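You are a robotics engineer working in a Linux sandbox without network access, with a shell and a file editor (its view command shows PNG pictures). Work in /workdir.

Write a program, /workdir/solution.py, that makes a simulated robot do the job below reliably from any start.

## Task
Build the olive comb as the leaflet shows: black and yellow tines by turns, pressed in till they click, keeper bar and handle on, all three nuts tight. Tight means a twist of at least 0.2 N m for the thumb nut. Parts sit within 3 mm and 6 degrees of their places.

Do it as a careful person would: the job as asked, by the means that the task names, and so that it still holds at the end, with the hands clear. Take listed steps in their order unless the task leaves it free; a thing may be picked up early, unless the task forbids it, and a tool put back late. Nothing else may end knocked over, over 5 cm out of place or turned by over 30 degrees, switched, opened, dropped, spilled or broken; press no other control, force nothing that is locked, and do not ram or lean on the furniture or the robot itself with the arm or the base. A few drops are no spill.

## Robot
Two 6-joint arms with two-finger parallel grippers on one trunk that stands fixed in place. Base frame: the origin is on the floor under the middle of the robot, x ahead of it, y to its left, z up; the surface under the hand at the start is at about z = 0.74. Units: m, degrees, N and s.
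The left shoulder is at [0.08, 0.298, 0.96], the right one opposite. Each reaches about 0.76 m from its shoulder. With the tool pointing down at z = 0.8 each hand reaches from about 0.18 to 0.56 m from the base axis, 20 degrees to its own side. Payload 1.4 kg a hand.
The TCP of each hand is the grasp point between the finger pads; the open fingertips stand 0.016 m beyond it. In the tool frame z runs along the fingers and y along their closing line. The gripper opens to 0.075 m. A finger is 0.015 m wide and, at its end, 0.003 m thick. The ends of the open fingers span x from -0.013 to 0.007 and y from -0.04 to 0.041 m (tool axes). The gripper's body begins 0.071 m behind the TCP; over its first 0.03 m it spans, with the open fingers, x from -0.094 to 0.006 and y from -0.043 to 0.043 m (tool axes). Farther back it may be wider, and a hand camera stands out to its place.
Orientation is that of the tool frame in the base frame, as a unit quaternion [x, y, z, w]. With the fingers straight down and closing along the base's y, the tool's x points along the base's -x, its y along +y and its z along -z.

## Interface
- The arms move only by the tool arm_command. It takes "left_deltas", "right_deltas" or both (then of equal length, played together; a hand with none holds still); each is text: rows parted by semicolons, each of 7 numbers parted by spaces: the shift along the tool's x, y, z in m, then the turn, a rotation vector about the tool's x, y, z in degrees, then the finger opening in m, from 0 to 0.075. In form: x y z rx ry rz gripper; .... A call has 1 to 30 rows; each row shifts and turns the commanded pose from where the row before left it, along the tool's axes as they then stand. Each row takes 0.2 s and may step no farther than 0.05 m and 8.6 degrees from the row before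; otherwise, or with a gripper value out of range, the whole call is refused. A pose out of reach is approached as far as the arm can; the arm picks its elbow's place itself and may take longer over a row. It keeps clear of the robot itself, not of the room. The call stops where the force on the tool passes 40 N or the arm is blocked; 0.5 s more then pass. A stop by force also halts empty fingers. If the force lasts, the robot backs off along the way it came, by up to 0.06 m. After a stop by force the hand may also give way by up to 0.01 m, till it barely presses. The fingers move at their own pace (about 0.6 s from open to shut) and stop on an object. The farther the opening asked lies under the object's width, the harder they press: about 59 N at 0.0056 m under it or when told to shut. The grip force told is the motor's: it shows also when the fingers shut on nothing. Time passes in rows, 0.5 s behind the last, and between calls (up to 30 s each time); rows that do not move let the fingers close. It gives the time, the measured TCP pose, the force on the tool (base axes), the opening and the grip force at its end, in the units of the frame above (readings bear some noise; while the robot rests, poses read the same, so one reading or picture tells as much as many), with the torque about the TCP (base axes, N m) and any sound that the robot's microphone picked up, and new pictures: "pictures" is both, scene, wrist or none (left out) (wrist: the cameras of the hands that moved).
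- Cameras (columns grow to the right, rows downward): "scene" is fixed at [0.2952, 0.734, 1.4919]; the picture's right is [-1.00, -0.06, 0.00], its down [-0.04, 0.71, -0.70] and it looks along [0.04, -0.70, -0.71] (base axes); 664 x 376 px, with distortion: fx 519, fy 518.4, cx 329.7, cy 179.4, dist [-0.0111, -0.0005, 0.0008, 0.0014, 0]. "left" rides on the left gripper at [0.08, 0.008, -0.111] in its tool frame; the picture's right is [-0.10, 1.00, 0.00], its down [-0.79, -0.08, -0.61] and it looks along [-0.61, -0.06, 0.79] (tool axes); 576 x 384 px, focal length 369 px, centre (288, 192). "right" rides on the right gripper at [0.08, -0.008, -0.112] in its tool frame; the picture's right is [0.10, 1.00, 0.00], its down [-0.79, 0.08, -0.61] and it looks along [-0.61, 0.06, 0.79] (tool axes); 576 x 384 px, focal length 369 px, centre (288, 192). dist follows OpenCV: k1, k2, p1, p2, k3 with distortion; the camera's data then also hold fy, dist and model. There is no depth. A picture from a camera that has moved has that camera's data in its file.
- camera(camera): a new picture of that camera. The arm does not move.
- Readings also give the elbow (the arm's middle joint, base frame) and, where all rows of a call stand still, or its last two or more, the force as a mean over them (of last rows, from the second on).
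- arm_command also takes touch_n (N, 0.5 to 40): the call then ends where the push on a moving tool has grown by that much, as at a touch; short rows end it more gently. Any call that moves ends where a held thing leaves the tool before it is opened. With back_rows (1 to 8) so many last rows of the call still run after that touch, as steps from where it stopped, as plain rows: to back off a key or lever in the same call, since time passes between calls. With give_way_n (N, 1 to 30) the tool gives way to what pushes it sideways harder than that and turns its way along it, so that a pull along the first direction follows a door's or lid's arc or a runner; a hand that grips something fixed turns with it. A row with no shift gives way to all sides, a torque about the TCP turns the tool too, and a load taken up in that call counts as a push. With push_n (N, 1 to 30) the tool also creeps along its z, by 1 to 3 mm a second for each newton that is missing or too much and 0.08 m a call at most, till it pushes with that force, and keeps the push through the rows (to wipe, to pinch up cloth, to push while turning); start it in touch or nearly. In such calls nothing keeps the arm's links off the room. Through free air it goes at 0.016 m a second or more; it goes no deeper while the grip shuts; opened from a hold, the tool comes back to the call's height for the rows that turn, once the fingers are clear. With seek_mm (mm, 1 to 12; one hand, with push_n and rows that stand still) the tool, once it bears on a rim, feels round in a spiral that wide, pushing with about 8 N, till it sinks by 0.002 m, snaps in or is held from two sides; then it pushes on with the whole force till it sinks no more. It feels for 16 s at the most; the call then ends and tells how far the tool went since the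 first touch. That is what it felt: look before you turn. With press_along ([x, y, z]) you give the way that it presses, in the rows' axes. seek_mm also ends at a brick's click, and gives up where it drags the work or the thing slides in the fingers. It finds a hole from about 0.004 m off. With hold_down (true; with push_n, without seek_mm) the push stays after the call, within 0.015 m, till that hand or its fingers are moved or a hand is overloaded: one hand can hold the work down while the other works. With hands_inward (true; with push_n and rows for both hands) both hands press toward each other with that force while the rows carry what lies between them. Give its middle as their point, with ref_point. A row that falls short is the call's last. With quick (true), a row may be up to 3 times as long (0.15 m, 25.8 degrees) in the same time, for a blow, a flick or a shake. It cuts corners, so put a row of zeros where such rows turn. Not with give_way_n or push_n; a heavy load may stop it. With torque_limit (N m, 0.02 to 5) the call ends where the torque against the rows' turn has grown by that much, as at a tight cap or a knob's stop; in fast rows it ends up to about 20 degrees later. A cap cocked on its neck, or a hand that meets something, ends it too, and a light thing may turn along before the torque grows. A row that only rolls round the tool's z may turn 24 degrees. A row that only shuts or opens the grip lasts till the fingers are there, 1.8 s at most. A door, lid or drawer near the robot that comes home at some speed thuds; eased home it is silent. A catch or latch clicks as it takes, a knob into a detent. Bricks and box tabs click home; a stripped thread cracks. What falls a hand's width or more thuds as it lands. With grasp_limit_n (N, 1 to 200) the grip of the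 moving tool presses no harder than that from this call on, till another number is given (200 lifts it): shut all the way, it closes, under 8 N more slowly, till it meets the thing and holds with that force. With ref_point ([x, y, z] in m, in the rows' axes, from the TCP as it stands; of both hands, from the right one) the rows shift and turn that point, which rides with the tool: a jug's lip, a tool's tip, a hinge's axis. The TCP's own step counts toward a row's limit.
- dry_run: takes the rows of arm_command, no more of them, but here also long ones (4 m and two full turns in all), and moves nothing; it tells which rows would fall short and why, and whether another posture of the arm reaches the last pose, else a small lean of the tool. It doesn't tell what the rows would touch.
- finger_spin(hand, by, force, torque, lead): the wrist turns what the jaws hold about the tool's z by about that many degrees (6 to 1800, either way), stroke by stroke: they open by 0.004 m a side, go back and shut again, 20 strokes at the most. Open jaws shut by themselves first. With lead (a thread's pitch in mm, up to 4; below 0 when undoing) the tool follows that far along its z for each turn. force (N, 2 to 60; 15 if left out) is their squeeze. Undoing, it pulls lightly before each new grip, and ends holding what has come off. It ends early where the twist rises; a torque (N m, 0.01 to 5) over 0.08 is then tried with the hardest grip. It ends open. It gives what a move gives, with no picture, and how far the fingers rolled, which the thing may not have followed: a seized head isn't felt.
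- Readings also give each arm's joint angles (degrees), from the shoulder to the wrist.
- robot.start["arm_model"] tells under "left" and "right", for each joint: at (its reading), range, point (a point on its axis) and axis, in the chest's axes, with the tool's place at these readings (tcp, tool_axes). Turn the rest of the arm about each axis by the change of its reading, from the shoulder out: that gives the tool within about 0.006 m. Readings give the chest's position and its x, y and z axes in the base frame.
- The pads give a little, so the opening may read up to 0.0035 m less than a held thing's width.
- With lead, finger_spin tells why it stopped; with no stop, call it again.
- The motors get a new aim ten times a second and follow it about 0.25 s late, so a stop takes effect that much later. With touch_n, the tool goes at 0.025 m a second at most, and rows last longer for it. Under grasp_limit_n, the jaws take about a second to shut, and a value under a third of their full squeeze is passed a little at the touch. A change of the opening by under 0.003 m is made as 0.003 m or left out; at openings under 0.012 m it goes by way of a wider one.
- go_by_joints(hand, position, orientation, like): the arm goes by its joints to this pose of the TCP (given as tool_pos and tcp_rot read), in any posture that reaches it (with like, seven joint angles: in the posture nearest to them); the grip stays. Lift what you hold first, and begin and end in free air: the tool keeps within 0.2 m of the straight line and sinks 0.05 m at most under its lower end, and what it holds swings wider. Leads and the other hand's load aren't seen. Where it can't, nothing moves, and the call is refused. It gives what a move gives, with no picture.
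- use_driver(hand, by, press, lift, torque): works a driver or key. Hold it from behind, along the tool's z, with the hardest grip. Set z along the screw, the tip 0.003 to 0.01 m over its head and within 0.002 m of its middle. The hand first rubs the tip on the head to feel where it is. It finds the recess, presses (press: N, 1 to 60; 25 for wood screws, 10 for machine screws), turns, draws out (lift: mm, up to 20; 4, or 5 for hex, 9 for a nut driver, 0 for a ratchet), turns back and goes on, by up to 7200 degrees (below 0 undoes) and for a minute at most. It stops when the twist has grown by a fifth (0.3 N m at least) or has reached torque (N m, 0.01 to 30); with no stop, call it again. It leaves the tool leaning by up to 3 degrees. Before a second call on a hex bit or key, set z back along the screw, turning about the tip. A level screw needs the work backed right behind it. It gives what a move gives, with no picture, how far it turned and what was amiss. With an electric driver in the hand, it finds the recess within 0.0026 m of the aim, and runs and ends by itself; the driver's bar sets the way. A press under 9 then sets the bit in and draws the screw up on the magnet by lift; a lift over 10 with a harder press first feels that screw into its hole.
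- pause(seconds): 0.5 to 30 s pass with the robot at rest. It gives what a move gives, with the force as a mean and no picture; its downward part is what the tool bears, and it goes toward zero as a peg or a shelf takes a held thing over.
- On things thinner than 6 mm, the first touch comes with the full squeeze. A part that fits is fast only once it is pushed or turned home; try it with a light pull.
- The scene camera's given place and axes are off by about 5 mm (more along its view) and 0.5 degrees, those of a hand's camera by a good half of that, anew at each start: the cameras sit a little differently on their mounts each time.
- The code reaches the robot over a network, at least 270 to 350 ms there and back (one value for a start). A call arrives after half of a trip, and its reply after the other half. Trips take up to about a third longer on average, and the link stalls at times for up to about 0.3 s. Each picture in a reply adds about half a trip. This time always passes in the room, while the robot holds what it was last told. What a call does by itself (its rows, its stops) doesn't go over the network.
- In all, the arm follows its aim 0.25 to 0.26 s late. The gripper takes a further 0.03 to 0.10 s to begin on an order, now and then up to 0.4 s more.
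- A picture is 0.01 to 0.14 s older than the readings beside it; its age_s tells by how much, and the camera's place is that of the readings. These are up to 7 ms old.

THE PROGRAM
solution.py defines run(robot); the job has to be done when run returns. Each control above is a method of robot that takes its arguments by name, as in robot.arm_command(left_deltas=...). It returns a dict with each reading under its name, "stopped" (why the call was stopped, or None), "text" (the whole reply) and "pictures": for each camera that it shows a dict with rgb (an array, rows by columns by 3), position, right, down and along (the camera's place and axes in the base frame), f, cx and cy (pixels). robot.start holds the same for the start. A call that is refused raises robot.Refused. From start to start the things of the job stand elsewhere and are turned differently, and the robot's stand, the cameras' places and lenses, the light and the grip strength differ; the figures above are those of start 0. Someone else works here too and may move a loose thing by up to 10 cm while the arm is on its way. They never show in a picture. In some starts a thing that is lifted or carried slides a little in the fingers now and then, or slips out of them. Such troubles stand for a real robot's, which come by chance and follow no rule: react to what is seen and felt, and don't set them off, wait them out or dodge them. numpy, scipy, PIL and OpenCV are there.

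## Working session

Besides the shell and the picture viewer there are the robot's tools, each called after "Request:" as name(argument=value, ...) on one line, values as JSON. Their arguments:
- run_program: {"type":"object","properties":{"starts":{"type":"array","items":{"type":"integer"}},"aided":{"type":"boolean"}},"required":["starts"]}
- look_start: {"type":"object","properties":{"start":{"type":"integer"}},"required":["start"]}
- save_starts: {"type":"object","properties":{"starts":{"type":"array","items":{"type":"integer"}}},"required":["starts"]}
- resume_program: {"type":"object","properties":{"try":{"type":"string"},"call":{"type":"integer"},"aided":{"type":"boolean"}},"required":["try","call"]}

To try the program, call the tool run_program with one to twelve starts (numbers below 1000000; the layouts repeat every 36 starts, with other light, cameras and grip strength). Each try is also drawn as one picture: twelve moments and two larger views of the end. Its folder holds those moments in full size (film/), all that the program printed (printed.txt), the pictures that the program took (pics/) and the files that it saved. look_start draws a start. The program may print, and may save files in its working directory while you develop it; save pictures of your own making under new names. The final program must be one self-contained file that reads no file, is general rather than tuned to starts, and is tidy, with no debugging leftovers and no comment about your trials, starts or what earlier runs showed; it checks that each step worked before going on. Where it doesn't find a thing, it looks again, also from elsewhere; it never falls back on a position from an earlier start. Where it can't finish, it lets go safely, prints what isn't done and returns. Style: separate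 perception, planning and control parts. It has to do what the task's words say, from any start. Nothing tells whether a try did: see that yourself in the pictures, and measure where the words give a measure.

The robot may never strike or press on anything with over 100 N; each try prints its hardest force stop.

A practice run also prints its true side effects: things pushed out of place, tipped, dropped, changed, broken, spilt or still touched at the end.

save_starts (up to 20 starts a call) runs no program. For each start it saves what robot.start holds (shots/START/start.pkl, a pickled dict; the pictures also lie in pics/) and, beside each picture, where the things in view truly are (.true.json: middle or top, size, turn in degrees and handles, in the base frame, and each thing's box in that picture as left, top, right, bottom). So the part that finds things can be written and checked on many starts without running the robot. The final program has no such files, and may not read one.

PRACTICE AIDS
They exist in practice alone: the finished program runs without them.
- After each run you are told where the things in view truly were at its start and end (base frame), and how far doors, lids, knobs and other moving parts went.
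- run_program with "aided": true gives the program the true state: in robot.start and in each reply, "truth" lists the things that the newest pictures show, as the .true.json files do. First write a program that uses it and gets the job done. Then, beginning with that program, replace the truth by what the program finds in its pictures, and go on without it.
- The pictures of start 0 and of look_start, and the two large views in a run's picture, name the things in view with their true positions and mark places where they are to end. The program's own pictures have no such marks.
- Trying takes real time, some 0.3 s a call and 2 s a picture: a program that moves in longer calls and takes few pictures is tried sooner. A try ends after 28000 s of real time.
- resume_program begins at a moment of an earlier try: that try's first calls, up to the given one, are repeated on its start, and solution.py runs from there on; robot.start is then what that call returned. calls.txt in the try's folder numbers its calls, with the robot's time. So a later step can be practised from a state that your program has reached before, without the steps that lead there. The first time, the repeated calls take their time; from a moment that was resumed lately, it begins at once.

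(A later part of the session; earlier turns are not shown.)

```bash
cd /workdir && cat src/c_perception.py | head -c 29000
```

```text
# =============================================================================================
# Perception: pictures
# =============================================================================================

def ramp(values, low, high):
    return np.clip((values - low) / (high - low), 0, 1)


def sample(image, pixels):
    """The image at a two-dimensional array of pixel places."""
    pixels = pixels.astype(np.float32)
    return cv2.remap(image, pixels[..., 0], pixels[..., 1], cv2.INTER_LINEAR,
                     borderMode=cv2.BORDER_REPLICATE)


class View:
    """One picture, with a map for each look, and masks of what the camera's own hand hides and of
    what hand and load cover."""

    def __init__(self, camera, picture):
        self.camera = camera
        self.focal = np.array([picture["f"], picture.get("fy", picture["f"])])
        self.centre = np.array([picture["cx"], picture["cy"]]) - 0.5
        rgb = np.asarray(picture["rgb"], np.float32)
        if picture.get("dist") is not None:
            lens = np.c_[np.diag([*self.focal, 1])[:, :2], [*self.centre, 1]]
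            rgb = cv2.undistort(rgb, lens, np.asarray(picture["dist"], float))
        self.rgb = cv2.GaussianBlur(rgb, (0, 0), 0.6)
        self.hidden, self.covered = np.zeros((2, *rgb.shape[:2]), np.uint8)
        self.eye = self.colour = self.maps = None

    def pixels(self, points):
        """Where points, given in the camera's frame, show."""
        return points[..., :2] / np.maximum(points[..., 2:], 1e-3) * self.focal + self.centre

    def lookup(self, image, pixels, outside=0):
        """The image at the nearest pixels, and `outside` near and beyond its rim."""
        size = np.array(image.shape[1::-1])
        inside = ((pixels > 2) & (pixels < size - 3)).all(-1)
        index = np.clip(pixels + 0.5, 0, size - 1).astype(int)
        return np.where(inside, image[index[..., 1], index[..., 0]], outside)

    def shows(self, pixels):
        return self.lookup(self.hidden, pixels, 1) == 0

    def paint(self, mask, polygon):
        cv2.fillPoly(mask, [self.pixels(polygon).clip(-5000, 5000).round().astype(np.int32)], 1)

    def hide_fingers(self, mount, gap):
        finger = np.vstack([[0.006, 0.033, -0.075], FINGER_OUTLINE, [-0.075, 0.002, -0.065]])
        slides = np.array(rectangle(0.007, -0.2, -0.05, 0.05, -0.062))
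        for polygon in (*((finger + [0, gap / 2, 0]) * [1, s, 1] for s in (1, -1)), slides):
            self.paint(self.hidden, apply(inverse(mount), polygon))
        self.hidden = cv2.dilate(self.hidden, np.ones((7, 7), np.uint8))
        self.covered |= self.hidden

    def cover(self, shape, in_camera):
        for solid in shape.solids:
            corners = apply(in_camera, solid.corners)
            rim = cv2.convexHull(self.pixels(corners).astype(np.float32), returnPoints=False)
            self.paint(self.covered, corners[rim.ravel()])

    def classify(self, eye):
        """Balance the colours on the table's top, and work out the map of each look."""
        self.eye = eye
        spots = np.array(grid(np.arange(0.3, 0.75, 0.01), np.arange(-0.55, 0.45, 0.01), [TABLE_Z]))
        pixels = self.pixels(apply(inverse(eye), spots))
        pixels = pixels[self.shows(pixels)].astype(int)
        seen = self.rgb[pixels[:, 1], pixels[:, 0]]
        if len(seen) < 100:
            seen = self.rgb[::6, ::6].reshape(-1, 3)
        pale = (seen.max(1) > 85) & (seen.max(1) < 248) & (seen.min(1) > 0.5 * seen.max(1))
        self.colour = self.rgb / np.maximum(np.median(seen[pale] if pale.any() else seen, 0), 1)
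        red, green, blue = cv2.split(self.colour)
        total, top = red + green + blue + 0.15, self.colour.max(2)
        redness, yellowness = (red - green) / total, (green - blue) / total
        greenness = (green - np.maximum(red, 0.7 * red + 0.3 * blue)) / np.minimum(total, 1.8)
        glare = ramp(self.rgb[..., 1], 170, 225)      # washes colours out
        self.maps = {
            ORANGE: ramp((red - green) / np.minimum(total, 1.5), 0.1, 0.24),
            GREEN: ramp(greenness, 0.03 - 0.01 * glare, 0.14 - 0.08 * glare),
            YELLOW: ramp(yellowness, 0.14, 0.3) * ramp(redness, 0.2, 0.12),
            BLACK: ramp(top, 0.75, 0.3),
            METAL: ramp(-yellowness, 0.01, 0.04) * ramp(top, 0.6, 0.85),
            WOOD: ramp(redness + yellowness, 0.02, 0.12) * ramp(redness, 0.22, 0.14),
            REDDISH: ramp(redness, 0.03, 0.11),
            BRIGHT: ramp(blue, 0, 2),
            DARK: ramp(top, 1.5, 0),
            CREASE: total / 3,
        }

    def shows_table(self, spots):
        """For those of these spots that are in view, whether they have the table's colour."""
        pixels = self.pixels(apply(inverse(self.eye), spots))
        colours = sample(self.colour, pixels[None])[0][self.shows(pixels)]
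        return colours.min(1) > np.maximum(0.6, 0.86 * colours.max(1))

    def find_edges(self, pixels, normals, looks, reach):
        """How far along its normal each expected edge shows, and whether it does at all."""
        steps = np.arange(-reach.max() - 2, reach.max() + 2.01, 0.5)
        lines = pixels[:, None] + normals[:, None] * steps[:, None]
        profile = np.zeros(lines.shape[:2])
        for look in np.unique(looks):
            profile[looks == look] = sample(self.maps[look], lines[looks == look])
        fall = -7 * gaussian_filter1d(profile, 2, axis=1, order=1, mode="nearest")
        fall[looks == CREASE] = abs(fall[looks == CREASE])
        fall *= ((fall >= np.roll(fall, 1, 1)) & (fall > np.roll(fall, -1, 1))
                 & (abs(steps) <= reach[:, None]) & self.shows(lines))
        best = (fall / (1 + (steps / reach[:, None])**2)).argmax(1)
        found = fall[np.arange(len(best)), best] > 0.15

        fine = np.arange(-2.5, 2.51, 0.25)
        places = steps[best][:, None] + fine
        colours = sample(self.colour, pixels[:, None] + normals[:, None] * places[..., None])
        contrast = colours[:, -3:].mean(1) - colours[:, :3].mean(1)
        slope = np.clip(np.diff((colours * contrast[:, None]).sum(2), axis=1), 0, None)**2 + 1e-12
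        return (slope * (places[:, 1:] - 0.125)).sum(1) / slope.sum(1), found

    def colour_score(self, probes, poses):
        """How well the colours agree with a thing's probes, for each of its possible poses."""
        in_camera = (inverse(self.eye) @ poses).astype(np.float32)
        score = np.zeros(len(poses))
        for points, look, weight in probes:
            pixels = self.pixels(apply(in_camera, points.astype(np.float32)))
            doubt = 0.3 if weight > 0 else 0.1
            image = np.where(self.covered, doubt, self.maps[look])
            score += weight * self.lookup(image, pixels, doubt).mean(1)
        return score / sum(weight for _, _, weight in probes if weight > 0)


def fit_mount(side, shots):
    """The camera's pose on its hand, from the outline of the fingers in (view, gap) pairs."""
    counts = [14, 8, 3, 5, 14]
    piece = np.repeat(np.arange(len(counts)), counts)
    share = np.concatenate([(np.arange(n) + 1.5) / (n + 2) for n in counts])[:, None]
    greys = [view.rgb.mean(2) for view, _ in shots]

    def outline(error, view, gap):
        to_camera = inverse(CAMERA_MOUNT[side] @ nudge(error))
        pixels, normals = [], []
        for s in (1, -1):
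            corners = view.pixels(apply(to_camera, (FINGER_OUTLINE + [0, gap / 2, 0]) * [1, s, 1]))
            along = np.diff(corners, axis=0)[piece]
            pixels.append(corners[piece] + share * along)
            normals.append(s * unit(along[:, ::-1] * [-1, 1]))
        return np.vstack(pixels), np.vstack(normals)

    def contrast(error):
        total = 0.0
        for (view, gap), grey in zip(shots, greys):
            pixels, normals = outline(error, view, gap)
            inside, outside = sample(grey, np.array([pixels - 3 * normals, pixels + 3 * normals]))
            total += np.clip(outside - inside, -50, 50).sum()
        return total

    across = np.arange(-7, 7.1, 1.0)
    error = max((np.r_[np.array(offset) * MM, 0, 0, 0]
                 for offset in grid(across, across, range(-9, 10, 3))), key=contrast)
    prior = np.diag(1 / np.array([4 * MM] * 3 + [0.25 * DEG] * 3)**2)
    for reach in (6, 5, 4, 3, 3, 3):
        steps = np.arange(-reach, reach + 0.01, 0.25)
        stiffness, pull = prior.copy(), -prior @ error
        for (view, gap), grey in zip(shots, greys):
            pixels, normals = outline(error, view, gap)
            rise = np.diff(sample(grey, pixels[:, None] + normals[:, None] * steps[:, None]))
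            crest = np.clip(rise - rise.max(1, keepdims=True) / 2, 0, None) + 1e-9
            miss = crest @ (steps[1:] - 0.125) / crest.sum(1)
            weight = (rise.max(1) > 3) / (1 + (4 * miss / reach)**2)**2
            slopes = np.array([((outline(error + step, view, gap)[0] - pixels) * normals).sum(1)
                               for step in np.eye(6) * 1e-5]) / 1e-5
            stiffness += (slopes * weight) @ slopes.T
            pull += (slopes * weight) @ miss
        error = error + np.linalg.solve(stiffness, pull)
    return CAMERA_MOUNT[side] @ nudge(error)


# =============================================================================================
# Perception: what is where
# =============================================================================================

def spread(across, up, tilt, yaw):
    """Standard deviations of a pose, given in millimetres and degrees."""
    return np.array([across * MM, across * MM, up * MM, tilt * DEG, tilt * DEG, yaw * DEG])


# What an arm's readings may be off by: its base, its joints' zeros, what is added to these as the
# arm stretches, its sag, its tool, a rest that holds only near the present posture, and the play in
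# its first joint.
BASE, ZEROS, STRETCH, SAG, TOOL, LOCAL, PLAY = (
    slice(*ends) for ends in itertools.pairwise((0, 6, 12, 18, 20, 26, 32, 33)))
ARM_SPREAD = np.r_[spread(12, 6, 1, 0.3), np.array([0.5, 1, 1, 3.5, 2.5, 3]) * DEG,
                   np.array([1.2, 0.8, 1, 0.8, 0.3, 0.3]) * DEG, [0.1 * DEG] * 2,
                   spread(1.5, 1.5, 0.3, 0.3), spread(0.7, 0.7, 0.15, 0.15), 0.09 * DEG]
BACKLASH = 0.08 * DEG


@dataclass
class Edges:
    """Expected edge points, each in the frame of the thing that owns it."""
    owners: np.ndarray
    points: np.ndarray
    outward: np.ndarray
    looks: np.ndarray
    slack: np.ndarray           # pixels by which the true edge may differ from its drawing


@dataclass
class Match:
    """How many of a thing's edge points were in view, and how many of them showed."""
    expected: int = 0
    shown: int = 0

    def __add__(self, other):
        return Match(self.expected + other.expected, self.shown + other.shown)

    @property
    def share(self):
        return self.shown / max(self.expected, 1)


class World:
    """A Kalman filter over the poses of the things and the errors of arms and cameras.

    A thing's pose counts from its parent: a hand, another thing, or None for the room.
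    """

    def __init__(self, scene_picture):
        axes = [scene_picture[key] for key in ("right", "down", "along")]
        self.scene_as_told = from_axes(axes, scene_picture["position"])
        self.mount = dict(CAMERA_MOUNT)
        self.joints, self.gap, self.block = {}, {}, {}
        self.table = None       # two corners of what is known to be table
        self.mishaps = []       # tool poses that did not work out
        size = 0
        for name in (*SIDES, "scene", *SHAPES):
            self.block[name] = size + np.arange(len(ARM_SPREAD) if name in SIDES else 6)
            size += len(self.block[name])
        self.covariance = np.zeros((size, size))
        self.start_over()

    def start_over(self):
        self.parent, self.place, self.calibrated = {}, {}, False
        self.errors = {side: np.zeros(len(ARM_SPREAD)) for side in SIDES}
        self.covariance *= 0
        for side in SIDES:
            self.loosen(side, ARM_SPREAD)
        self.put("scene", self.scene_as_told, spread(5, 10, 0.5, 0.5))

    def fork(self):
        """A copy to try things on."""
        return copy.deepcopy(self)

    def adopt(self, other):
        self.__dict__.update(other.fork().__dict__)

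    # ---- things

    def things(self):
        return [name for name in SHAPES if name in self.place]

    def loose_parts(self):
        """The parts that lie about, and have still to go onto the head."""
        return [name for name in self.things()
                if self.parent[name] is None and name not in ("head", "rack", "leaflet")]

    def family(self, name):
        """The thing, or hand, and all that rides on it."""
        riders = [other for other in self.things() if self.parent[other] == name]
        return [name] + [member for rider in riders for member in self.family(rider)]

    def put(self, name, place, deviations=np.zeros(6), parent=None):
        self.parent[name], self.place[name] = parent, place
        self.covariance[self.block[name]] = self.covariance[:, self.block[name]] = 0
        self.loosen(name, deviations)

    def loosen(self, name, deviations):
        block = self.block[name]
        self.covariance[block, block] += deviations**2

    def loosen_about(self, name, frame, deviations):
        """Allow for shifts along, and turns about, the axes of a frame in the room."""
        slopes = np.linalg.solve(frame_twists(self.pose(name)), frame_twists(frame)) * deviations
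        self.covariance[np.ix_(self.block[name], self.block[name])] += slopes @ slopes.T

    def jostle(self, name, deviations):
        """Allow for shifts and turns of a thing on the table."""
        self.loosen_about(name, shift(*self.pose(name)[:3, 3]),
                          deviations * [1, 1, 1, 1, 1, name not in NUTS])

    def clasp(self, name, side, hold, deviations):
        """Let a thing ride in a hand, whose pads centre it and square it to their faces."""
        off = self.relative(name, side) @ hold
        in_hand = shift(off[0, 3], 0, off[2, 3]) @ turn(y=rotation_vector(off)[1]) @ inverse(hold)
        self.put(name, in_hand, parent=side)
        self.loosen_about(name, self.pose(side), deviations)

    def held(self, side):
        """The thing in a hand, or None."""
        return next((name for name in self.things() if self.parent[name] == side), None)

    def forget(self, name):
        for member in self.family(name):
            self.place.pop(member, None)
            self.parent.pop(member, None)

    def pose(self, name):
        """The pose of a thing, or of a hand's tool, in the room."""
        if name is None:
            return np.eye(4)
        if name in SIDES:
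            return self.arm_frames(name, self.joints[name])[-1]
        return self.pose(self.parent[name]) @ self.place[name]

    def relative(self, name, frame):
        return inverse(self.pose(frame)) @ self.pose(name)

    def shape(self, name):
        return hand_shape(round(self.gap[name] / MM)) if name in SIDES else SHAPES[name]

    def eye(self, camera):
        return self.pose(camera) @ self.mount.get(camera, np.eye(4))

    # ---- arms

    def read_arm(self, side, joints, gap):
        """Take an arm's new reading; the farther it has moved, the less its local errors hold."""
        moved = joints - self.joints.get(side, joints)
        self.joints[side], self.gap[side] = joints, gap
        self.fade(side, LOCAL, 0.98 * np.exp(-length(moved) / 0.6), 0)
        self.fade(side, STRETCH, np.exp(-abs(moved[2]) / 1.5), 0)
        self.fade(side, PLAY, np.exp(-abs(moved[0]) / (3 * BACKLASH)),
                  -BACKLASH * np.sign(moved[0]))

    def fade(self, side, part, keep, towards):
        block = self.block[side][part]
        self.errors[side][part] = keep * self.errors[side][part] + (1 - keep) * towards
        self.covariance[block] *= keep
        self.covariance[:, block] *= keep
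        self.covariance[block, block] += (1 - keep**2) * ARM_SPREAD[part]**2

    def joint_errors(self, side, joints):
        out = self.errors[side][ZEROS] + self.errors[side][STRETCH] * stretch(joints)
        out[..., :1] += self.errors[side][PLAY]
        out[..., 1:3] += self.errors[side][SAG] * sag_loads(joints)
        return out

    def arm_frames(self, side, joints):
        """Where the links and the tool truly are when the joints read like this."""
        errors = self.errors[side]
        frames = link_frames(joints + self.joint_errors(side, joints))
        frames[-1] = frames[-1] @ nudge(errors[TOOL] + errors[LOCAL])
        return ARM_BASE[side] @ nudge(errors[BASE]) @ frames

    def joints_for(self, side, tools):
        """The readings at which the tool truly has these poses, and the reach left over."""
        errors = self.errors[side]
        joints, spare = solve_joints(inverse(ARM_BASE[side] @ nudge(errors[BASE])) @ tools
                                     @ inverse(nudge(errors[TOOL] + errors[LOCAL])))
        return joints - self.joint_errors(side, joints - errors[ZEROS]), spare

    # ---- filtering

    def twists(self, name):
        """How a thing or hand moves in the room with each entry of the state (6 x n)."""
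        if name is None:
            return np.zeros((6, len(self.covariance)))
        if name not in SIDES:
            out = self.twists(self.parent[name])
            out[:, self.block[name]] = frame_twists(self.pose(name))
            return out
        frames = self.arm_frames(name, self.joints[name])
        hinges, tool = joint_twists(frames), frame_twists(frames[-1])
        out = self.twists(None)
        out[:, self.block[name]] = np.hstack([
            frame_twists(ARM_BASE[name] @ shift(*self.errors[name][:3])), hinges,
            hinges * stretch(self.joints[name]), hinges[:, 1:3] * sag_loads(self.joints[name]),
            tool, tool, hinges[:, :1]])
        return out

    def correct(self, change):
        for side in SIDES:
            self.errors[side] = self.errors[side] + change[self.block[side]]
        for name in self.place:
            self.place[name] = self.place[name] @ nudge(change[self.block[name]])

    def expected_edges(self, view, names):
        """The edge points of these things that nothing hides from the view."""
        eye = self.eye(view.camera)
        spacing = (2.5 if view.camera == "scene" else 4) / view.focal[0]
        parts = []
        for name in names:
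            frame, shape = self.pose(name), SHAPES[name]
            points, outward, edges = shape.outline((inverse(frame) @ eye)[:3, 3], spacing)
            parts.append((np.full(len(points), name), points, outward, shape.looks[edges],
                          shape.is_loop[edges], apply(frame, points), outward @ frame[:3, :3].T))
        columns = [np.concatenate(column) for column in zip(*parts)]
        keep = view.shows(view.pixels(apply(inverse(eye), columns[5])))
        owners, points, outward, looks, is_loop, spots, ways = (c[keep] for c in columns)
        keep = np.ones(len(spots), bool)
        distance = length(spots - eye[:3, 3])
        bodies = [(name, inverse(self.pose(name))) for name in (*self.things(), *SIDES)
                  if name != view.camera]
        for pixels in (0.3, 2.5):
            aside = pixels * distance / view.focal[0]
            beside = spots + ways * aside[:, None]
            for name, to_body in bodies:
                share, look = self.shape(name).cast((to_body @ eye)[:3, 3], apply(to_body, beside))
                allowed = np.where(is_loop & (owners == name), 5 * MM + 2 * aside, MM + aside)
                keep &= (1 - share) * distance < allowed
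                dark_on_dark = (looks == BLACK) & (name in SIDES)
                keep &= np.isinf(share) | ~((look == looks) | dark_on_dark)
        slack = np.where(looks == GREEN, NUT_LOBES, 0.15 * MM) * view.focal[0] / distance
        return Edges(owners[keep], points[keep], outward[keep], looks[keep], slack[keep])

    def project(self, view, edges):
        """The edges' pixels and normals, and how the state moves them along these normals."""
        eye = self.eye(view.camera)
        spots, ways = np.zeros_like(edges.points), np.zeros_like(edges.points)
        groups = [(str(name), edges.owners == name) for name in np.unique(edges.owners)]
        for name, own in groups:
            frame = self.pose(name)
            spots[own] = apply(frame, edges.points[own])
            ways[own] = edges.outward[own] @ frame[:3, :3].T
        seen = apply(inverse(eye), spots)
        normals = unit((ways @ eye[:3, :3])[:, :2])
        pulls = np.c_[normals, -(normals * seen[:, :2]).sum(1) / seen[:, 2]]
        pulls = (pulls * view.focal[0] / seen[:, 2:]) @ eye[:3, :3].T
        wrenches = np.c_[pulls, np.cross(spots, pulls)]
        slopes, of_camera = np.zeros((len(spots), len(self.covariance))), self.twists(view.camera)
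        for name, own in groups:
            slopes[own] = wrenches[own] @ (self.twists(name) - of_camera)
        return view.pixels(seen), normals, slopes

    def absorb(self, slopes, misses, weights, so_far):
        """One step of the iterated update. Returns the whole change and the covariance after it."""
        weighted = slopes.T * weights
        after = np.linalg.solve(np.eye(len(so_far)) + self.covariance @ (weighted @ slopes),
                                self.covariance)
        total = after @ (weighted @ (misses + slopes @ so_far))
        self.correct(total - so_far)
        return total, (after + after.T) / 2

    def fit(self, view, names, like=None):
        """Update the state from the edges of these things. Returns a Match for each of them.

        With `like`, another world, the search for the edges begins where that one has them.
        """
        matches = {name: Match() for name in names}
        change = np.zeros(len(self.covariance))
        edges = (like or self).expected_edges(view, names)
        if len(edges.points) < 8:
            return matches
        if like:
            goal = like.project(view, edges)[0]
            for _ in range(3):
                pixels, normals, slopes = self.project(view, edges)
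                change, _ = self.absorb(slopes, ((goal - pixels) * normals).sum(1),
                                        np.full(len(goal), 0.3 / len(goal)), change)
        pixels, normals, slopes = self.project(view, edges)
        doubt = np.sqrt(((slopes @ self.covariance) * slopes).sum(1).clip(0))
        widest = np.clip(3 * doubt, 3, 6 if view.camera == "scene" else 22)
        for stage, share in enumerate((1, 0.7, 0.4, 0.22, 0.1, 0)):
            if stage == 3:
                edges, old = self.expected_edges(view, names), edges
                if len(edges.points) < 8:
                    return matches
                of_thing = {name: widest[old.owners == name].max(initial=3) for name in names}
                widest = np.array([of_thing[name] for name in edges.owners])
                pixels, normals, slopes = self.project(view, edges)
            reach = 1.8 + 1.5 * edges.slack + (widest - 2) * share
            offsets, found = view.find_edges(pixels, normals, edges.looks, reach)
            found &= (reach < 9) | ~np.isin(edges.looks, (CREASE, DARK))    # these come in rows
            goal = pixels + normals * offsets[:, None]
            for softness in (0.7, 0.4, 0.3):
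                misses = ((goal - pixels) * normals).sum(1)
                weights = found / (1 + (misses / (softness * reach))**2)**2 / (0.6 * reach)**2
                change, after = self.absorb(slopes, misses, weights, change)
                pixels, normals, slopes = self.project(view, edges)
        self.covariance = after
        shown = found & (abs(((goal - pixels) * normals).sum(1)) < 1.4 + edges.slack)
        for name in names:
            own = edges.owners == name
            matches[name] = Match(int(own.sum()), int(shown[own].sum()))
        return matches


# =============================================================================================
# Perception: finding things
# =============================================================================================

WORK_AREA = ((0.15, 0.9), (-0.8, 0.65))
JUST_FOUND = spread(40, 0.1, 0.02, 15)
AWRY = {"head": spread(40, 10, 5, 15), "bar": spread(40, 10, 6, 15), "handle": spread(40, 10, 9, 15),
        **dict.fromkeys(NUTS, spread(40, 2, 20, 0))}
NUDGED = spread(8, 0, 0, 4)
TOUCHED = spread(1.5, 0, 0, 0.6)
SEATED = spread(0.3, 0.2, 0.3, 0)
GRIPPED = np.array([0.7 * MM, 0.2 * MM, 0.7 * MM, 0.3 * DEG, 0.8 * DEG, 0.3 * DEG])
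SLID = np.array([4 * MM, 0, 4 * MM, 0, 8 * DEG, 0])


def probes_of(world, name):
    """The colour probes of a thing and its riders, in the thing's frame."""
    return [(apply(world.relative(member, name), points), look, weight)
            for member in world.family(name) for points, look, weight in SHAPES[member].probes]


def likely_poses(world, view, name, area, count):
    """The poses on the table, within an area, at which the colours speak for the thing."""
    probes = probes_of(world, name)
    (points, look, _), lying = probes[0], LYING[name]
    step = 4 * MM if name in TINES else 8 * MM
    middle = apply(lying, points).mean(0)
    xs, ys = (np.arange(*span, step) for span in area)
    spots = np.array(grid(xs, ys, [TABLE_Z + middle[2]]))
    widened = cv2.dilate(np.maximum(view.maps[look], 0.45 * view.covered), np.ones((5, 5)))
    strength = view.lookup(widened, view.pixels(apply(inverse(view.eye), spots)))
    if "bar" in world.family(name)[1:]:     # the bar hides the head's middle
        strength = cv2.dilate(strength.reshape(len(xs), -1), np.ones((9, 9))).ravel()
    order = np.argsort(-strength)[:2500]
    spots = spots[order[strength[order] > 0.4]]
    if not len(spots):
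        return []
    yaw_step = (360 if name in NUTS else 6) * DEG
    about_middle = shift(-middle[0], -middle[1]) @ lying

    def score(places):
        return view.colour_score(probes, on_table(*places.T) @ about_middle)

    places = np.array([(x, y, yaw) for x, y, _ in spots for yaw in np.arange(0, 6.28, yaw_step)])
    scores = score(places)
    steps = np.array(grid(*[np.linspace(-1, 1, 5)] * 3)) * [step, step, yaw_step % (2 * np.pi)]
    found = []
    while len(found) < count and scores.max() > 0.25:
        best = places[scores.argmax()]
        scores[(length(places[:, :2] - best[:2]) < 25 * MM)
               & (abs(wrap(places[:, 2] - best[2])) < 30 * DEG)] = -1
        for scale in (1, 0.4):
            near = score(best + scale * steps)
            best = best + scale * steps[near >= near.max() - 0.01].mean(0)
        found.append((near.max(), on_table(*best) @ about_middle))
    return sorted(found, key=lambda item: -item[0])


def fitted(world, view, name, rounds, trial=None):
    """A fork of the world with a thing and its riders fitted to the view, and how they match."""
    for _ in range(rounds):
        like, trial = trial, world.fork()
        match = sum(trial.fit(view, trial.family(name), like).values(), Match())
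    return trial, match


def is_sound(name, match):
    return match.share > 0.6 and match.shown >= (10 if name in (*NUTS, *TINES) else 30)


def displacement(name, before, after):
    """How far a thing's corners have moved between two poses, at most."""
    return length(apply(after - before, SHAPES[name].corners)).max()


def has_moved(world, name, before):
    """Whether a thing is so far from an earlier pose that plans for it no longer hold."""
    now = world.pose(name)
    return displacement(name, before, now) > 14 * MM or length((now - before)[:3, 2]) > 12 * DEG


def miscount(world, view):
    """By how far along its row of holes the bar is mistaken, to judge by where the row ends."""
    row = np.array([shift(x) for x in np.linspace(*2 * SOCKET_X[[0, -1]], 2 * len(SOCKET_X) - 1)])
    spots = np.array(level([(0, -3.5), (0, 3.5), (0, -9), (0, 9), (-10, 0), (10, 0)], 12)) * MM
    pixels = view.pixels(apply(inverse(world.eye(view.camera)) @ world.pose("bar") @ row, spots))
    light = sample(view.colour.max(2), pixels) + 0.01
    hole = ramp(light[:, :2].mean(1) / np.median(light[:, 2:], 1), 0.9, 0.6)
    signs = (hole - 0.5) * view.shows(pixels).all(1)
    doubt = 0.15 * (SOCKET_X != 0) + 5 * abs(SOCKET_X)
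    return SOCKET_X[np.argmax(np.convolve(signs, np.ones(len(SOCKET_X)), "valid") - doubt)]


def accept(world, trial, view, name):
    world.adopt(trial)
    if name == "bar" and world.parent[name] is None:
        world.place[name] = world.place[name] @ shift(miscount(world, view))


def track(world, view, name):
    """Bring a thing's pose up to date, also if it was nudged or has slid in the fingers.

    Tells whether it shows about where it should, or None if the view leaves that open.
    """
    trial, match = fitted(world, view, name, 2)
    if match.share < 0.85:
        loose, parent = world.fork(), world.parent[name]
        if parent in SIDES:
            loose.loosen_about(name, wo
```

```bash
cd /workdir && sed -n '/^def track/,$p' src/c_perception.py; cat src/e_grips.py | head -c 22000
```

```text
def track(world, view, name):
    """Bring a thing's pose up to date, also if it was nudged or has slid in the fingers.

    Tells whether it shows about where it should, or None if the view leaves that open.
    """
    trial, match = fitted(world, view, name, 2)
    if match.share < 0.85:
        loose, parent = world.fork(), world.parent[name]
        if parent in SIDES:
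            loose.loosen_about(name, world.pose(parent), SLID)
        else:
            loose.jostle(name, NUDGED)
        other, better = fitted(loose, view, name, 3)
        if better.share > match.share + 0.12 and better.shown > match.shown + 8:
            trial, match = other, better
    if is_sound(name, match):
        accept(world, trial, view, name)
        return True
    return False if match.expected >= 20 and match.share < 0.3 else None


def height_over_seat(world, view, name, seat):
    """How far above its seat on the head a part shows, or None if it does not show there."""
    loose, points = world.fork(), SHAPES[name].corners
    loose.put(name, seat, SEATED + spread(0, 4, 0 if name in NUTS else 1, 0), "head")
    if name == "handle":        # it can swivel a little about its stud
        loose.loosen_about(name, loose.pose(name) @ shift(y=HANDLE_HOLE), spread(0, 0, 0, 2))
        points = np.array([[0, HANDLE_HOLE, HANDLE_STUD.seat]])
    trial, match = fitted(loose, view, name, 3)
    return apply(trial.place[name] - seat, points)[:, 2].max() if is_sound(name, match) else None


def is_taken(world, name, place):
    """Whether what shows at a place is another nut, which is known already."""
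    return name in NUTS and any(length(place[:2, 3] - world.pose(nut)[:2, 3]) < 22 * MM
                                for nut in NUTS if nut != name and nut in world.place)


def candidates(world, views, name, area):
    """Likely poses of a thing on the table, the best first."""
    found = [item for view in views
             for item in likely_poses(world, view, name, area, 5 if name in NUTS else 3)]
    return [place for score, place in sorted(found, key=lambda item: -item[0])
            if score > (0.7 if name in NUTS else 0.5) and not is_taken(world, name, place)]


def is_awry(world, name):
    """Whether a thing has tipped, or lies partly on another."""
    poses = np.array([world.pose(name), on_table(0, 0, 0) @ LYING[name]])
    heights, when_flat = np.sort(apply(poses, SHAPES[name].corners)[..., 2])
    return abs(heights - when_flat).max() > 5 * MM


def recognise(world, view, name, near, unmoved=False):
    """Search the view for a thing that lies, flat or awry, on the table somewhere near a pose.

    If it is known to be unmoved, the place where it shows tells what the arm is off by.
    """
    fits = []
    area = near[:2, 3:] + np.array([-1, 1]) * (45 * MM if unmoved else 140 * MM)
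    may_be_awry = world.calibrated and name in AWRY and not unmoved
    for place, awry in grid([near, *candidates(world, [view], name, area)], {False, may_be_awry}):
        trial = world.fork()
        trial.put(name, place)
        trial.jostle(name, AWRY[name] if awry else JUST_FOUND)
        trial, match = fitted(trial, view, name, 5 if awry else 3)
        if awry and (match.share < 0.72 or not is_awry(trial, name)):
            continue
        if is_sound(name, match) and not is_taken(trial, name, trial.pose(name)):
            merit = (0.97 * match.shown - 3 if awry else match.shown) / (match.expected + 10)
            fits.append((merit - displacement(name, near, place) / 2, trial))
    if not fits:
        return False
    best = max(fits, key=lambda item: item[0])[1]
    if unmoved:
        best, match = fitted(world, view, name, 1, best)
        if not is_sound(name, match):
            return False
    accept(world, best, view, name)
    return True


def find_leaflet(world, views):
    """Note the leaflet, which faces the robot from behind the head, to keep clear of it."""
    world.put("leaflet", np.eye(4))
    area = ((world.pose("head")[0, 3], 1.1), WORK_AREA[1])
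    found = [(score, place) for view in views
             for score, place in likely_poses(world, view, "leaflet", area, 5)
             if score > 0.4 and place[0, 1] > 0.7]
    world.forget("leaflet")
    if found:
        world.put("leaflet", max(found, key=lambda item: item[0])[1])
    return bool(found)


def find_table(world, views):
    """Note how far the table reaches for sure: under all things, and beside them if it shows."""
    under = np.vstack([apply(world.pose(name), SHAPES[name].corners) for name in world.things()])
    world.table = (under[:, :2].min(0), under[:, :2].max(0))
    for corner, outward in zip(world.table, (-1, 1)):
        strip = np.array(grid(world.table[0][0] + np.arange(0.02, 0.25, 0.01),
                              corner[1] + outward * np.arange(0.1, 0.15, 0.01), [TABLE_Z]))
        bare = np.concatenate([view.shows_table(strip) for view in views])
        if len(bare) > 30 and bare.mean() > 0.75:
            corner[1] += outward * 0.11


# =============================================================================================
# Planning: grips
# =============================================================================================

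TAKING, LEAVING = 16 * MM, 9 * MM       # how much wider than a thing the fingers open


@dataclass(frozen=True, eq=False)
class Step:
    """A part and its seat in the head's frame."""
    name: str
    seat: np.ndarray
    rise: float         # how far above the seat it begins to engage
    enough: float       # nearer to the seat than this, it has found its way


class Grips:
    """The ways to hold a thing: tool poses in its frame, for each grip and each turn about its z
    that leaves the thing alike."""

    def __init__(self, shape, turns, grips):
        grips = [(tool, width, *rest) for tool, width, *rest in grips
                 if room(hand_shape(round((width + LEAVING) / MM)), tool, shape.cloud) > 2 * MM]
        self.turns = np.array([turn(z=2 * np.pi * i / turns) for i in range(turns)])
        tools, self.widths, self.costs, self.for_fitting = map(np.array, zip(*grips))
        self.tools = self.turns @ tools[:, None]


def grips_at(points, width, depth, headings, leans, best_lean=0, cost=0.0, for_fitting=True):
    """Grips whose pads meet the thing beside a point, `depth` beyond the TCP (mm, degrees).

    Those that lean much serve only to fetch a thing from afar, and not to fit it.
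    """
    return [(shift(*np.array(point) * MM) @ leaning(heading * DEG, lean * DEG)
             @ shift(z=-depth * MM), width * MM, cost + ((lean - best_lean) / 40)**2,
             for_fitting and lean - best_lean < 25)
            for point, heading, lean in grid(points, headings, leans)]


def tine_grips(height):
    """Grips for a tine that stands, and for one that has fallen."""
    fallen = [(0, 0, 32)]
    return (grips_at([(0, 0, height)], 9.4, 3, [0], (6, 14, 22, 30, 38, 46), 22)
            + grips_at(fallen, 9.4, 14.5, [0], (56, 125, 138), 90, 2)
            + grips_at(fallen, 9.4, 12.5, [0], (70, 90, 110), 90, 2)
            + grips_at(fallen, 9.4, 14.5, [0], (-42, -55), -60, 3)
            + grips_at(fallen, 9.4, 12.5, [0], (-70, -90), -90, 2))


LEANS = (-10, 0, 10, 20, 30, 40, 48)
BLOCKS = [(143, 0, 21), (-143, 0, 21)]
GRIPS = {name: Grips(SHAPES[name], turns, grips) for name, turns, grips in [
    ("head", 1, grips_at([(0, -73, 10)], 32, 10.5, (90, -90), LEANS)
     + grips_at([(0, -80, 12.5)], 32, 13, [90], [53], cost=1)
     + grips_at(BLOCKS, 25, 10.5, (0, 180), LEANS, cost=6)
     + grips_at(BLOCKS, 31, 10.5, (90, -90), LEANS, cost=2)
     + grips_at([(0, 0, 18.5)], 18.2, 11.5, (0, 180), (-10, 0, 10, 20, 30))),
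    ("bar", 2, grips_at([(0, 0, 6.5)], 24, 11.5, [0], (-6, 0, 6, 12))
     + grips_at([(0, 0, 6.5)], 24, 14, [0], (24, 36, 46))
     + grips_at([(-60, 0, 6.5), (60, 0, 6.5)], 24, 11.5, [0], (-10, 0, 10), 0, 4, False)
     + grips_at([(-120, 0, 6.5), (120, 0, 6.5)], 24, 11.5, [0], (-10, 0, 10), 0, 8, False)),
    ("handle", 1, grips_at([(0, 22, 13)], 26, 7, [90], (-10, 0, 10))
     + grips_at([(0, 22, 13)], 26, 7, [-90], (10, 20, 30), 15)
     + grips_at([(0, 22, 13), (0, -5, 13)], 26, 7, (90, -90), (-30, -20, *LEANS), 0, 0, False)),
    *[(name, 24, grips_at([(0, 0, 11.5)], 27, 9.5, [0], LEANS, 10)
       + grips_at([(0, 0, 12.5)], 27, 13, [0], [53], 10)) for name in NUTS],
    *[(name, 24, tine_grips(40 if colour == YELLOW else 56)) for name, colour in TINES.items()]]}
GRIPS["post"] = Grips(SHAPES[NUTS[0]], 12,     # the fingertips are just over the bar, at a stud
                      grips_at([(4, 0, 9)], 27, 16, [0], (15, 32, 46, 58), 45))


def crowding(name, place, points, wider):
    """What the nearness of points and table costs each way to hold a thing: [grip, turn]."""
    grips = GRIPS[name]
    points = points[length(points - place[:3, 3]) < 0.35]
    clear = np.zeros(grips.tools.shape[:2])
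    for grip, tools in enumerate(place @ grips.tools):
        hand = hand_shape(round(grips.widths[grip] / MM), round(wider / MM))
        over_table = apply(tools, hand.corners)[..., 2].min(1) > TABLE_Z
        for index in np.flatnonzero(over_table & (abs(tools[:, 2, 1]) < 0.3)):
            clear[grip, index] = room(hand, tools[index], points)
    return np.where(clear > 2 * MM, 3 * ramp(clear, 10 * MM, 0)**2, np.inf)


def hold_costs(world, name, places, crowded, reserve, rise=0.0):
    """What it costs to hold a thing at these places and above them: [place, side, grip, turn]."""
    grips = GRIPS[name]
    costs = np.full((len(places), len(SIDES), *crowded.shape), np.inf, np.float32)
    free = np.isfinite(crowded) & (grips.for_fitting[:, None] | (rise == 0))
    tools = places[:, None] @ grips.tools[free]
    own = (crowded + grips.costs[:, None] / 2)[free]
    for index, side in enumerate(SIDES):
        costs[:, index, free] = own + np.max([effort(world, side, shift(z=z) @ tools, reserve)
                                              for z in {0.0, rise}], 0)
    return costs


def costs_at(world, name, place, wider, rise=0.0, reserve=SCANT):
    """What it costs to hold a thing at one place among the other things: [side, grip, turn]."""
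    crowded = crowding(name, place, obstacles(moved(world, name, place), [name]), wider)
    return hold_costs(world, name, place[None], crowded, reserve, rise)[0]


def taking_costs(world, name, reserve=SCANT):
    """What it costs to take a thing from where it is."""
    rise = LIFT * (world.parent[name] == "rack")
    return costs_at(world, name, world.pose(name), TAKING, rise, reserve)


def cheapest(costs):
    """The index of the least cost, or None if all are infinite."""
    return np.unravel_index(costs.argmin(), costs.shape) if np.isfinite(costs).any() else None


def plan_grip(world, name, target, rise=0.0):
    """The (side, grip, turn) with which to take a thing that is to go to a target, or None."""
    leaving = costs_at(world, name, target, LEAVING, rise).min(-1, keepdims=True)
    return cheapest(taking_costs(world, name) + leaving)


def can_take(world, name, reserve=SCANT):
    return bool(cheapest(taking_costs(world, name, reserve)))


STROKES = {8: 0.0, 6: 0.7, 4: 2.0}      # a stroke's length in turns of a nut's grips, and its cost
TURNING_HAND = np.array([point for point in grid(*[range(-120, 121, 15)] * 2, range(15, 240, 15))
                         if np.hypot(*point[:2]) <= min(30 + point[2], 120)]) * MM


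def stroke_costs(world, nuts, holding, posts, reserve):
    """From the costs of holding a nut at these places, those of turning it clockwise while the
    other hand is at its post: [place, side, grip, turn, stroke].

    Short of its end, a stroke has to pass a hold with the fingertips over the part under the nut.
    """
    tools = GRIPS[NUTS[0]].tools
    apart = np.stack([wrist_room(world, {side: nuts[:, None, None] @ tools,
                                         OTHER[side]: posts[:, index, None, None]})
                      for index, side in enumerate(SIDES)], 1)
    holding = (holding + 25 * (1 + tools[..., 2, 2])    # a leaning hand feels less
               + np.where(apart > 8 * MM + reserve / 2, 4 * ramp(apart, 50 * MM, 0)**2, np.inf))
    crosswise = np.where(abs(tools[..., 0, 1]) > 0.7, 0, np.inf)
    return np.stack([cost + np.max([np.roll(holding, i, -1) for i in range(count + 1)], 0)
                     + np.min([np.roll(crosswise, i, -1) for i in range(count - 1)], 0)
                     for count, cost in STROKES.items()], -1)


def best_posts(world, seat, places, reserve, without=()):
    """How the other hand best holds an end of the head at these places, while a nut is turned on
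    a seat: costs and tool poses, [place, side that turns]. Each hand keeps to its own side."""
    head, costs, tools = world.pose("head"), [], []
    without = {*without, *(name for name in NUTS if world.parent[name] == "head")}
    points = np.vstack([obstacles(world, without), apply(head @ seat, TURNING_HAND)])
    for stud in BAR_STUDS:
        end = shift(stud.x, stud.y, stud.seat)
        leftward = places[:, 1, :3] @ unit((end - seat)[:3, 3] * [1, 1, 0])
        crowded = crowding("post", head @ end, points, TAKING)
        costs.append(np.where(np.outer(leftward, [1, -1])[..., None, None] > 0.35,
                              hold_costs(world, "post", places @ end, crowded, reserve), np.inf))
        tools.append(end @ GRIPS["post"].tools)
    tools = np.reshape(tools, (-1, 4, 4))
    costs = np.stack(costs, 2).reshape(len(places), len(SIDES), len(tools))[:, ::-1]
    return costs.min(-1), places[:, None] @ tools[costs.argmin(-1)]


def turning_costs(world, step, posts):
    """What it costs to turn a nut with the head where it is: [side, grip, turn, stroke]."""
    nut = world.pose("head") @ step.seat
    holding = costs_at(world, step.name, nut, LEAVING)
    return stroke_costs(world, nut[None], holding[None], posts[None], SCANT)[0]


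def plan_post(world, step):
    """The side that is to turn a nut, and the other hand's post; or None."""
    (costs,), (posts,) = best_posts(world, step.seat, world.pose("head")[None], SCANT)
    choice = cheapest(costs + turning_costs(world, step, posts).min((1, 2, 3)))
    return choice and (SIDES[choice[0]], posts[choice])


def plan_stroke(world, step, side, post):
    """The first hold and the angle of a stroke that turns a nut, or None."""
    choice = cheapest(turning_costs(world, step, np.array([post, post]))[SIDES.index(side)])
    return choice and (GRIPS[step.name].tools[choice[:2]], list(STROKES)[choice[2]] * 15 * DEG)


# =============================================================================================
# Planning: places on the table
# =============================================================================================

FINGER_ROOM = 25 * MM
SETTING_DOWN = 7 * MM           # by which the head may miss its place


def moved(world, name, place, parent=None):
    """The world as it will be with a thing in another place."""
    then = world.fork()
    then.put(name, place, parent=parent)
    return then


def foreseen(world, station, steps):
    """The world as it will be with the head at a station and these steps done."""
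    then = moved(world, "head", station)
    for step in steps:
        then.put(step.name, step.seat, parent="head")
    return then


def footprint(name, place=np.eye(4)):
    return thinned(apply(place, SHAPES[name].cloud) * [1, 1, 0], 12 * MM)


def outline(world, name):
    """The footprint of a thing with all that is on it, in its frame."""
    return np.vstack([footprint(part, world.relative(part, name))
                      for part in world.family(name) if part in (name, "handle")])


def gaps(world, names, places, points):
    """How far, seen from above, points keep from these things at each of their places."""
    under = [footprint(name, world.pose(name)) for name in names if name in world.place]
    tree = cKDTree(np.vstack(under + [np.zeros((1, 3))])[:, :2])
    return tree.query(apply(places, points)[..., :2], distance_upper_bound=0.08)[0].min(-1)


def overhang(world, places, points):
    """How far points reach beyond what is known to be table, at each of their places."""
    spots = apply(places, points)[..., :2]
    return np.maximum(world.table[0] - spots, spots - world.table[1]).max((-1, -2))


def table_places(world, name, spacing, yaws):
    """Places all over the table at which a thing would be well supported."""
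    xs, ys = (np.arange(low, high, spacing) for low, high in zip(*world.table))
    places = on_table(*np.transpose(grid(xs, ys, yaws))) @ LYING[name]
    return places[overhang(world, places, 0.9 * footprint(name)) < 0]


def station_costs(world, places, steps, reserve):
    """The places at which the head could stand for these steps, and what each of them costs."""
    here = world.pose("head")
    later = foreseen(world, here, steps)

    def elsewhere():
        return (places != here).any((1, 2))

    costs = (4.0 * elsewhere() + 3 * length(places[:, :2, 3] - here[:2, 3])
             + 0.5 * abs(wrap(yaw_of(places) - yaw_of(here))))
    points = outline(later, "head")
    if later.parent["handle"] == "head":        # without its nut, it tips over the table's edge
        beyond = overhang(world, places, HANDLE_SEAT[None, :3, 3])
        costs += np.where(beyond < 15 * MM, 12 * ramp(beyond, -15 * MM, 15 * MM), np.inf)
    for name, least, enough in (("rack", 12 * MM, 40 * MM), ("leaflet", 20 * MM, 70 * MM)):
        gap = gaps(world, [name], places, points)
        costs += np.where(gap > least, 2 * ramp(gap, enough, least), np.inf)
    places, costs = places[np.isfinite(costs)], costs[np.isfinite(costs)]
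    costs += 3 * ramp(overhang(world, places, np.zeros((1, 3))), -70 * MM, -15 * MM)**2
    for name in world.loose_parts():
        in_the_way = gaps(world, [name], places, points) < FINGER_ROOM
        costs[in_the_way] += 1.5 if can_take(world, name) else np.inf

    def reserves():
        return reserve + SETTING_DOWN * elsewhere()[:, None]

    def off_head(then):
        return set(SHAPES) - set(then.family("head"))

    def holding(name, seat, then, rise):
        crowded = crowding(name, here @ seat, obstacles(then, off_head(then) | {name}), LEAVING)
        return hold_costs(world, name, places @ seat, crowded, reserves(), rise)

    def steadying(seat):
        return best_posts(later, seat, places, reserves(), off_head(later))

    for seat in (step.seat for step in steps if step.name in NUTS):
        costs += steadying(seat)[0].min(1) / 4
    for index in sorted(range(len(steps)), key=lambda i: GRIPS[steps[i].name].tools.size):
        step = steps[index]
        best = np.argsort(costs)[:min(np.isfinite(costs).sum(),
                                      2000000 // GRIPS[step.name].tools.size)]
        places, costs = places[best], costs[best]
        then = foreseen(world, here, steps[:index])
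        held = holding(step.name, step.seat, then, step.rise)
        if step.name in NUTS:
            post_costs, posts = steadying(step.seat)
            held = (stroke_costs(world, places @ step.seat, held, posts, reserve).min(-1)
                    + post_costs[..., None, None] / 4)
        if world.parent[step.name] == "rack":
            held = (held + taking_costs(world, step.name, reserve).min(-1, keepdims=True)) / 3
        costs = costs + held.min((1, 2, 3))
    moving = (holding("head", np.eye(4), world, 0.0) + taking_costs(world, "head")).min((1, 2, 3))
    costs = costs + elsewhere() * np.minimum(moving / 2, 6)
    return places[np.isfinite(costs)], costs[np.isfinite(costs)]


def stations(world, steps):
    """Places for the head, each with the first steps that it is good for; the best come first."""
    places = np.concatenate([world.pose("head")[None],
                             table_places(world, "head", 20 * MM, np.arange(0, 360, 10) * DEG)])
    breaks = [i for i, step in enumerate(steps) if step.name in ("bar", "handle") and i > 0]
    counts = sorted({len(steps), *breaks}, reverse=True)
    for reserve, count in dict.fromkeys(grid((AMPLE, SCANT), counts) + grid((AMPLE, SCANT), [1])):
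        good, costs = station_costs(world, places, steps[:count], reserve)
        for index in np.argsort(costs)[[i for i in (0, 1, 3, 8, 20, 50) if i < len(costs)]]:
            yield good[index], steps[:count]


def halts(world, then, name, onward):
    """Free places to which a thing can go now, and from which it can go on later.

    `then` is the later world, and `onward` what each side and grip will cost at the far end.
    """
    yaws = [0] if name in NUTS else np.arange(0, 360, 20) * DEG
    places = table_places(world, name, 25 * MM, yaws)
    others = set(SHAPES) - set(world.family(name))
    points = SHAPES[name].cloud[::5] if name in TINES else outline(world, name)
    gap = np.min([gaps(state, others, places, points) for state in (world, then)], 0)
    places, gap = places[gap > FINGER_ROOM], gap[gap > FINGER_ROOM]
    alone = crowding(name, on_table(0, 0, 0) @ LYING[name], np.zeros((1, 3)), TAKING)
    there = hold_costs(world, name, places, alone, AMPLE).min(-1)
    taken = taking_costs(world, name).min(-1)
    costs = ((there + taken).min((1, 2)) + (there + onward).min((1, 2))
             + 2 * ramp(gap, 80 * MM, 0) + length(places[:, :3, 3] - world.pose(name)[:3, 3]))
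    for _ in range(12):
        if not np.isfinite(costs).any():
            break
        place = places[costs.argmin()]
        costs[length(places[:, :3, 3] - place[:3, 3]) < 40 * MM] += 1
        later = costs_at(then, name, place, TAKING).min(-1) + onward
        if cheapest(later) and plan_grip(world, name, place):
            yield place


def touches(name, way):
    """The ways to slide a thing: where to touch, from under its middle, the hold and the opening.

    The fingertips go behind it. A nut may lie too far off for that, but is light enough to go
    along under the flat of a finger. A hand on its side can lean more, and so it reaches farther.
    """
    if name in NUTS:
        return [(shift(z=SHAPES[name].corners[:, 2].max()),
                 leaning(0, 76 * DEG) @ turn(z=roll * np.pi / 2)
                 @ shift(2 * MM, roll * (OPEN / 2 + 4 * MM), -8 * MM), OPEN) for roll in (1, -1)]
    return [(shift(*(-way * behind * MM), 7 * MM),
             leaning(0, lean * DEG) @ turn(z=roll * np.pi / 2) @ shift(z=-16 * MM),
             0 if roll else 40 * MM)
            for lean, roll in grid((0, 20, -20), [0]) + grid((30, 40, 48), (1, -1))
            for behind in (26, 36, 48, 60, 72)]


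def plan_slide(world, name, reserve=SCANT):
    """The side, hold, opening and shift that slide a thing to where it can be gripped, or None."""
    place, others = world.pose(name), set(SHAPES) - {name}
    side, around = nearer_side(place[:3, 3]), obstacles(world, [name])
    way = unit(np.array([0.45, ARM_BASE[side][1, 3]]) - place[:2, 3])
    far = next((far for far in np.arange(20, 150, 25) * MM
                if can_take(moved(world, name, shift(*(way * far)) @ place), name, reserve)), None)
    if far is None:
        return None
    slide = shift(*(way * (far + 20 * MM)))
    passed = between(place, slide @ place, np.linspace(0.3, 1, 6))
    if gaps(world, others, passed, footprint(name)).min() < 8 * MM:
        return None
    for aside, (touch, hold, opening) in grid((0, 12, -12, 25, -25), touches(name, way)):
        tool = shift(*place[:3, 3]) @ touch @ turn(z=bearing(side, place[:3, 3]) + aside * DEG) @ hold
        tools, hand = between(tool, slide @ tool, (0, 0.5, 1)), hand_shape(round(opening / MM))
        if (in_reach(world, side, tools, reserve).all()
                and all(room(hand, tool, around) > 8 * MM for tool in tools)
                and (name in NUTS or room(hand, tool, obstacles(world, others)) > 5 * MM)):
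            return side, inverse(place) @ tool, opening, slide
    return None


def plan_clearing(world, name):
    """The (thing, place) move that lets a hand get at a thing behind it, or None."""
    def gets_at(then):
        return can_take(then, name) or plan_slide(then, name)

    for other in [*world.loose_parts(), "head"]:
        if other != name and gets_at(moved(world, other, np.eye(4))):
            for place in halts(world, world, other, 0.0):
                if gets_at(moved(world, other, place)):
                    return other, place
    return None


def plan_arrangement(world, steps):
    """The (thing, place) moves that bring the first steps within reach, and how many of them."""
    for station, served in stations(world, steps):
        moves = moves_for(world.fork(), station, served)
        if moves is not None:
            return moves, len(served)
    raise Trouble(f"the {steps[0].name} cannot be brought to its place")


def fitting_costs(world, step):
    """What it costs each side and grip to fit a part; with an ample reserve, if any of them can."""
    for reserve in (AMPLE, SCANT):
        costs = costs_at(world, step.name, world.pose("head") @ step.seat, LEAVING, step.rise, reserve)
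        if cheapest(costs) and step.name not in TINES:      # a tine cannot change hands
            break
    return costs.min(-1)


def moves_for(world, station, steps):
    """The moves that take the head to a station and have the parts at hand there, or None."""
    moves, names = [], [step.name for step in steps]
    for name in dict.fromkeys([names[0], *world.loose_parts()]):
        index = names.index(name) if name in names else len(names)
        then, onward = foreseen(world, station, steps[:index]), 0.0
        if name in names:
            onward = fitting_costs(then, steps[index])
            if not cheapest(onward) or (name in NUTS and not plan_post(then, steps[index])):
                return None
        if world.parent[name] == "head":
            continue
        clear = gaps(then, then.family("head"), world.pose(name), SHAPES[name].cloud) > 15 * MM
        at_hand = {reserve: clear and (name not in names or cheapest(
            taking_costs(then, name, reserve).min(-1) + onward)) for reserve in (SCANT, AMPLE)}
        if at_hand[SCANT if name in TINES else AMPLE]:
            continue
        halt = next(halts(world, then, name, onward), None)
        if halt is not None:
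            moves.append((name, halt))
            world.put(name, halt)
        elif not at_hand[SCANT]:
            return None
    if (station == world.pose("head")).all():
        return moves
    if not plan_grip(world, "head", station):
        onward = costs_at(world, "head", station, LEAVING).min(-1)
        moves.append(("head", next(halts(world, world, "head", onward), None)))
        if moves[-1][1] is None:
            return None
    return moves + [("head", station)]


def leaflet_steps(world):
    """The parts in the leaflet's order. Of like parts, the one nearest the head comes first."""
    def nearest_first(names):
        return sorted(names, key=lambda name: length(world.relative(name, "head")
```

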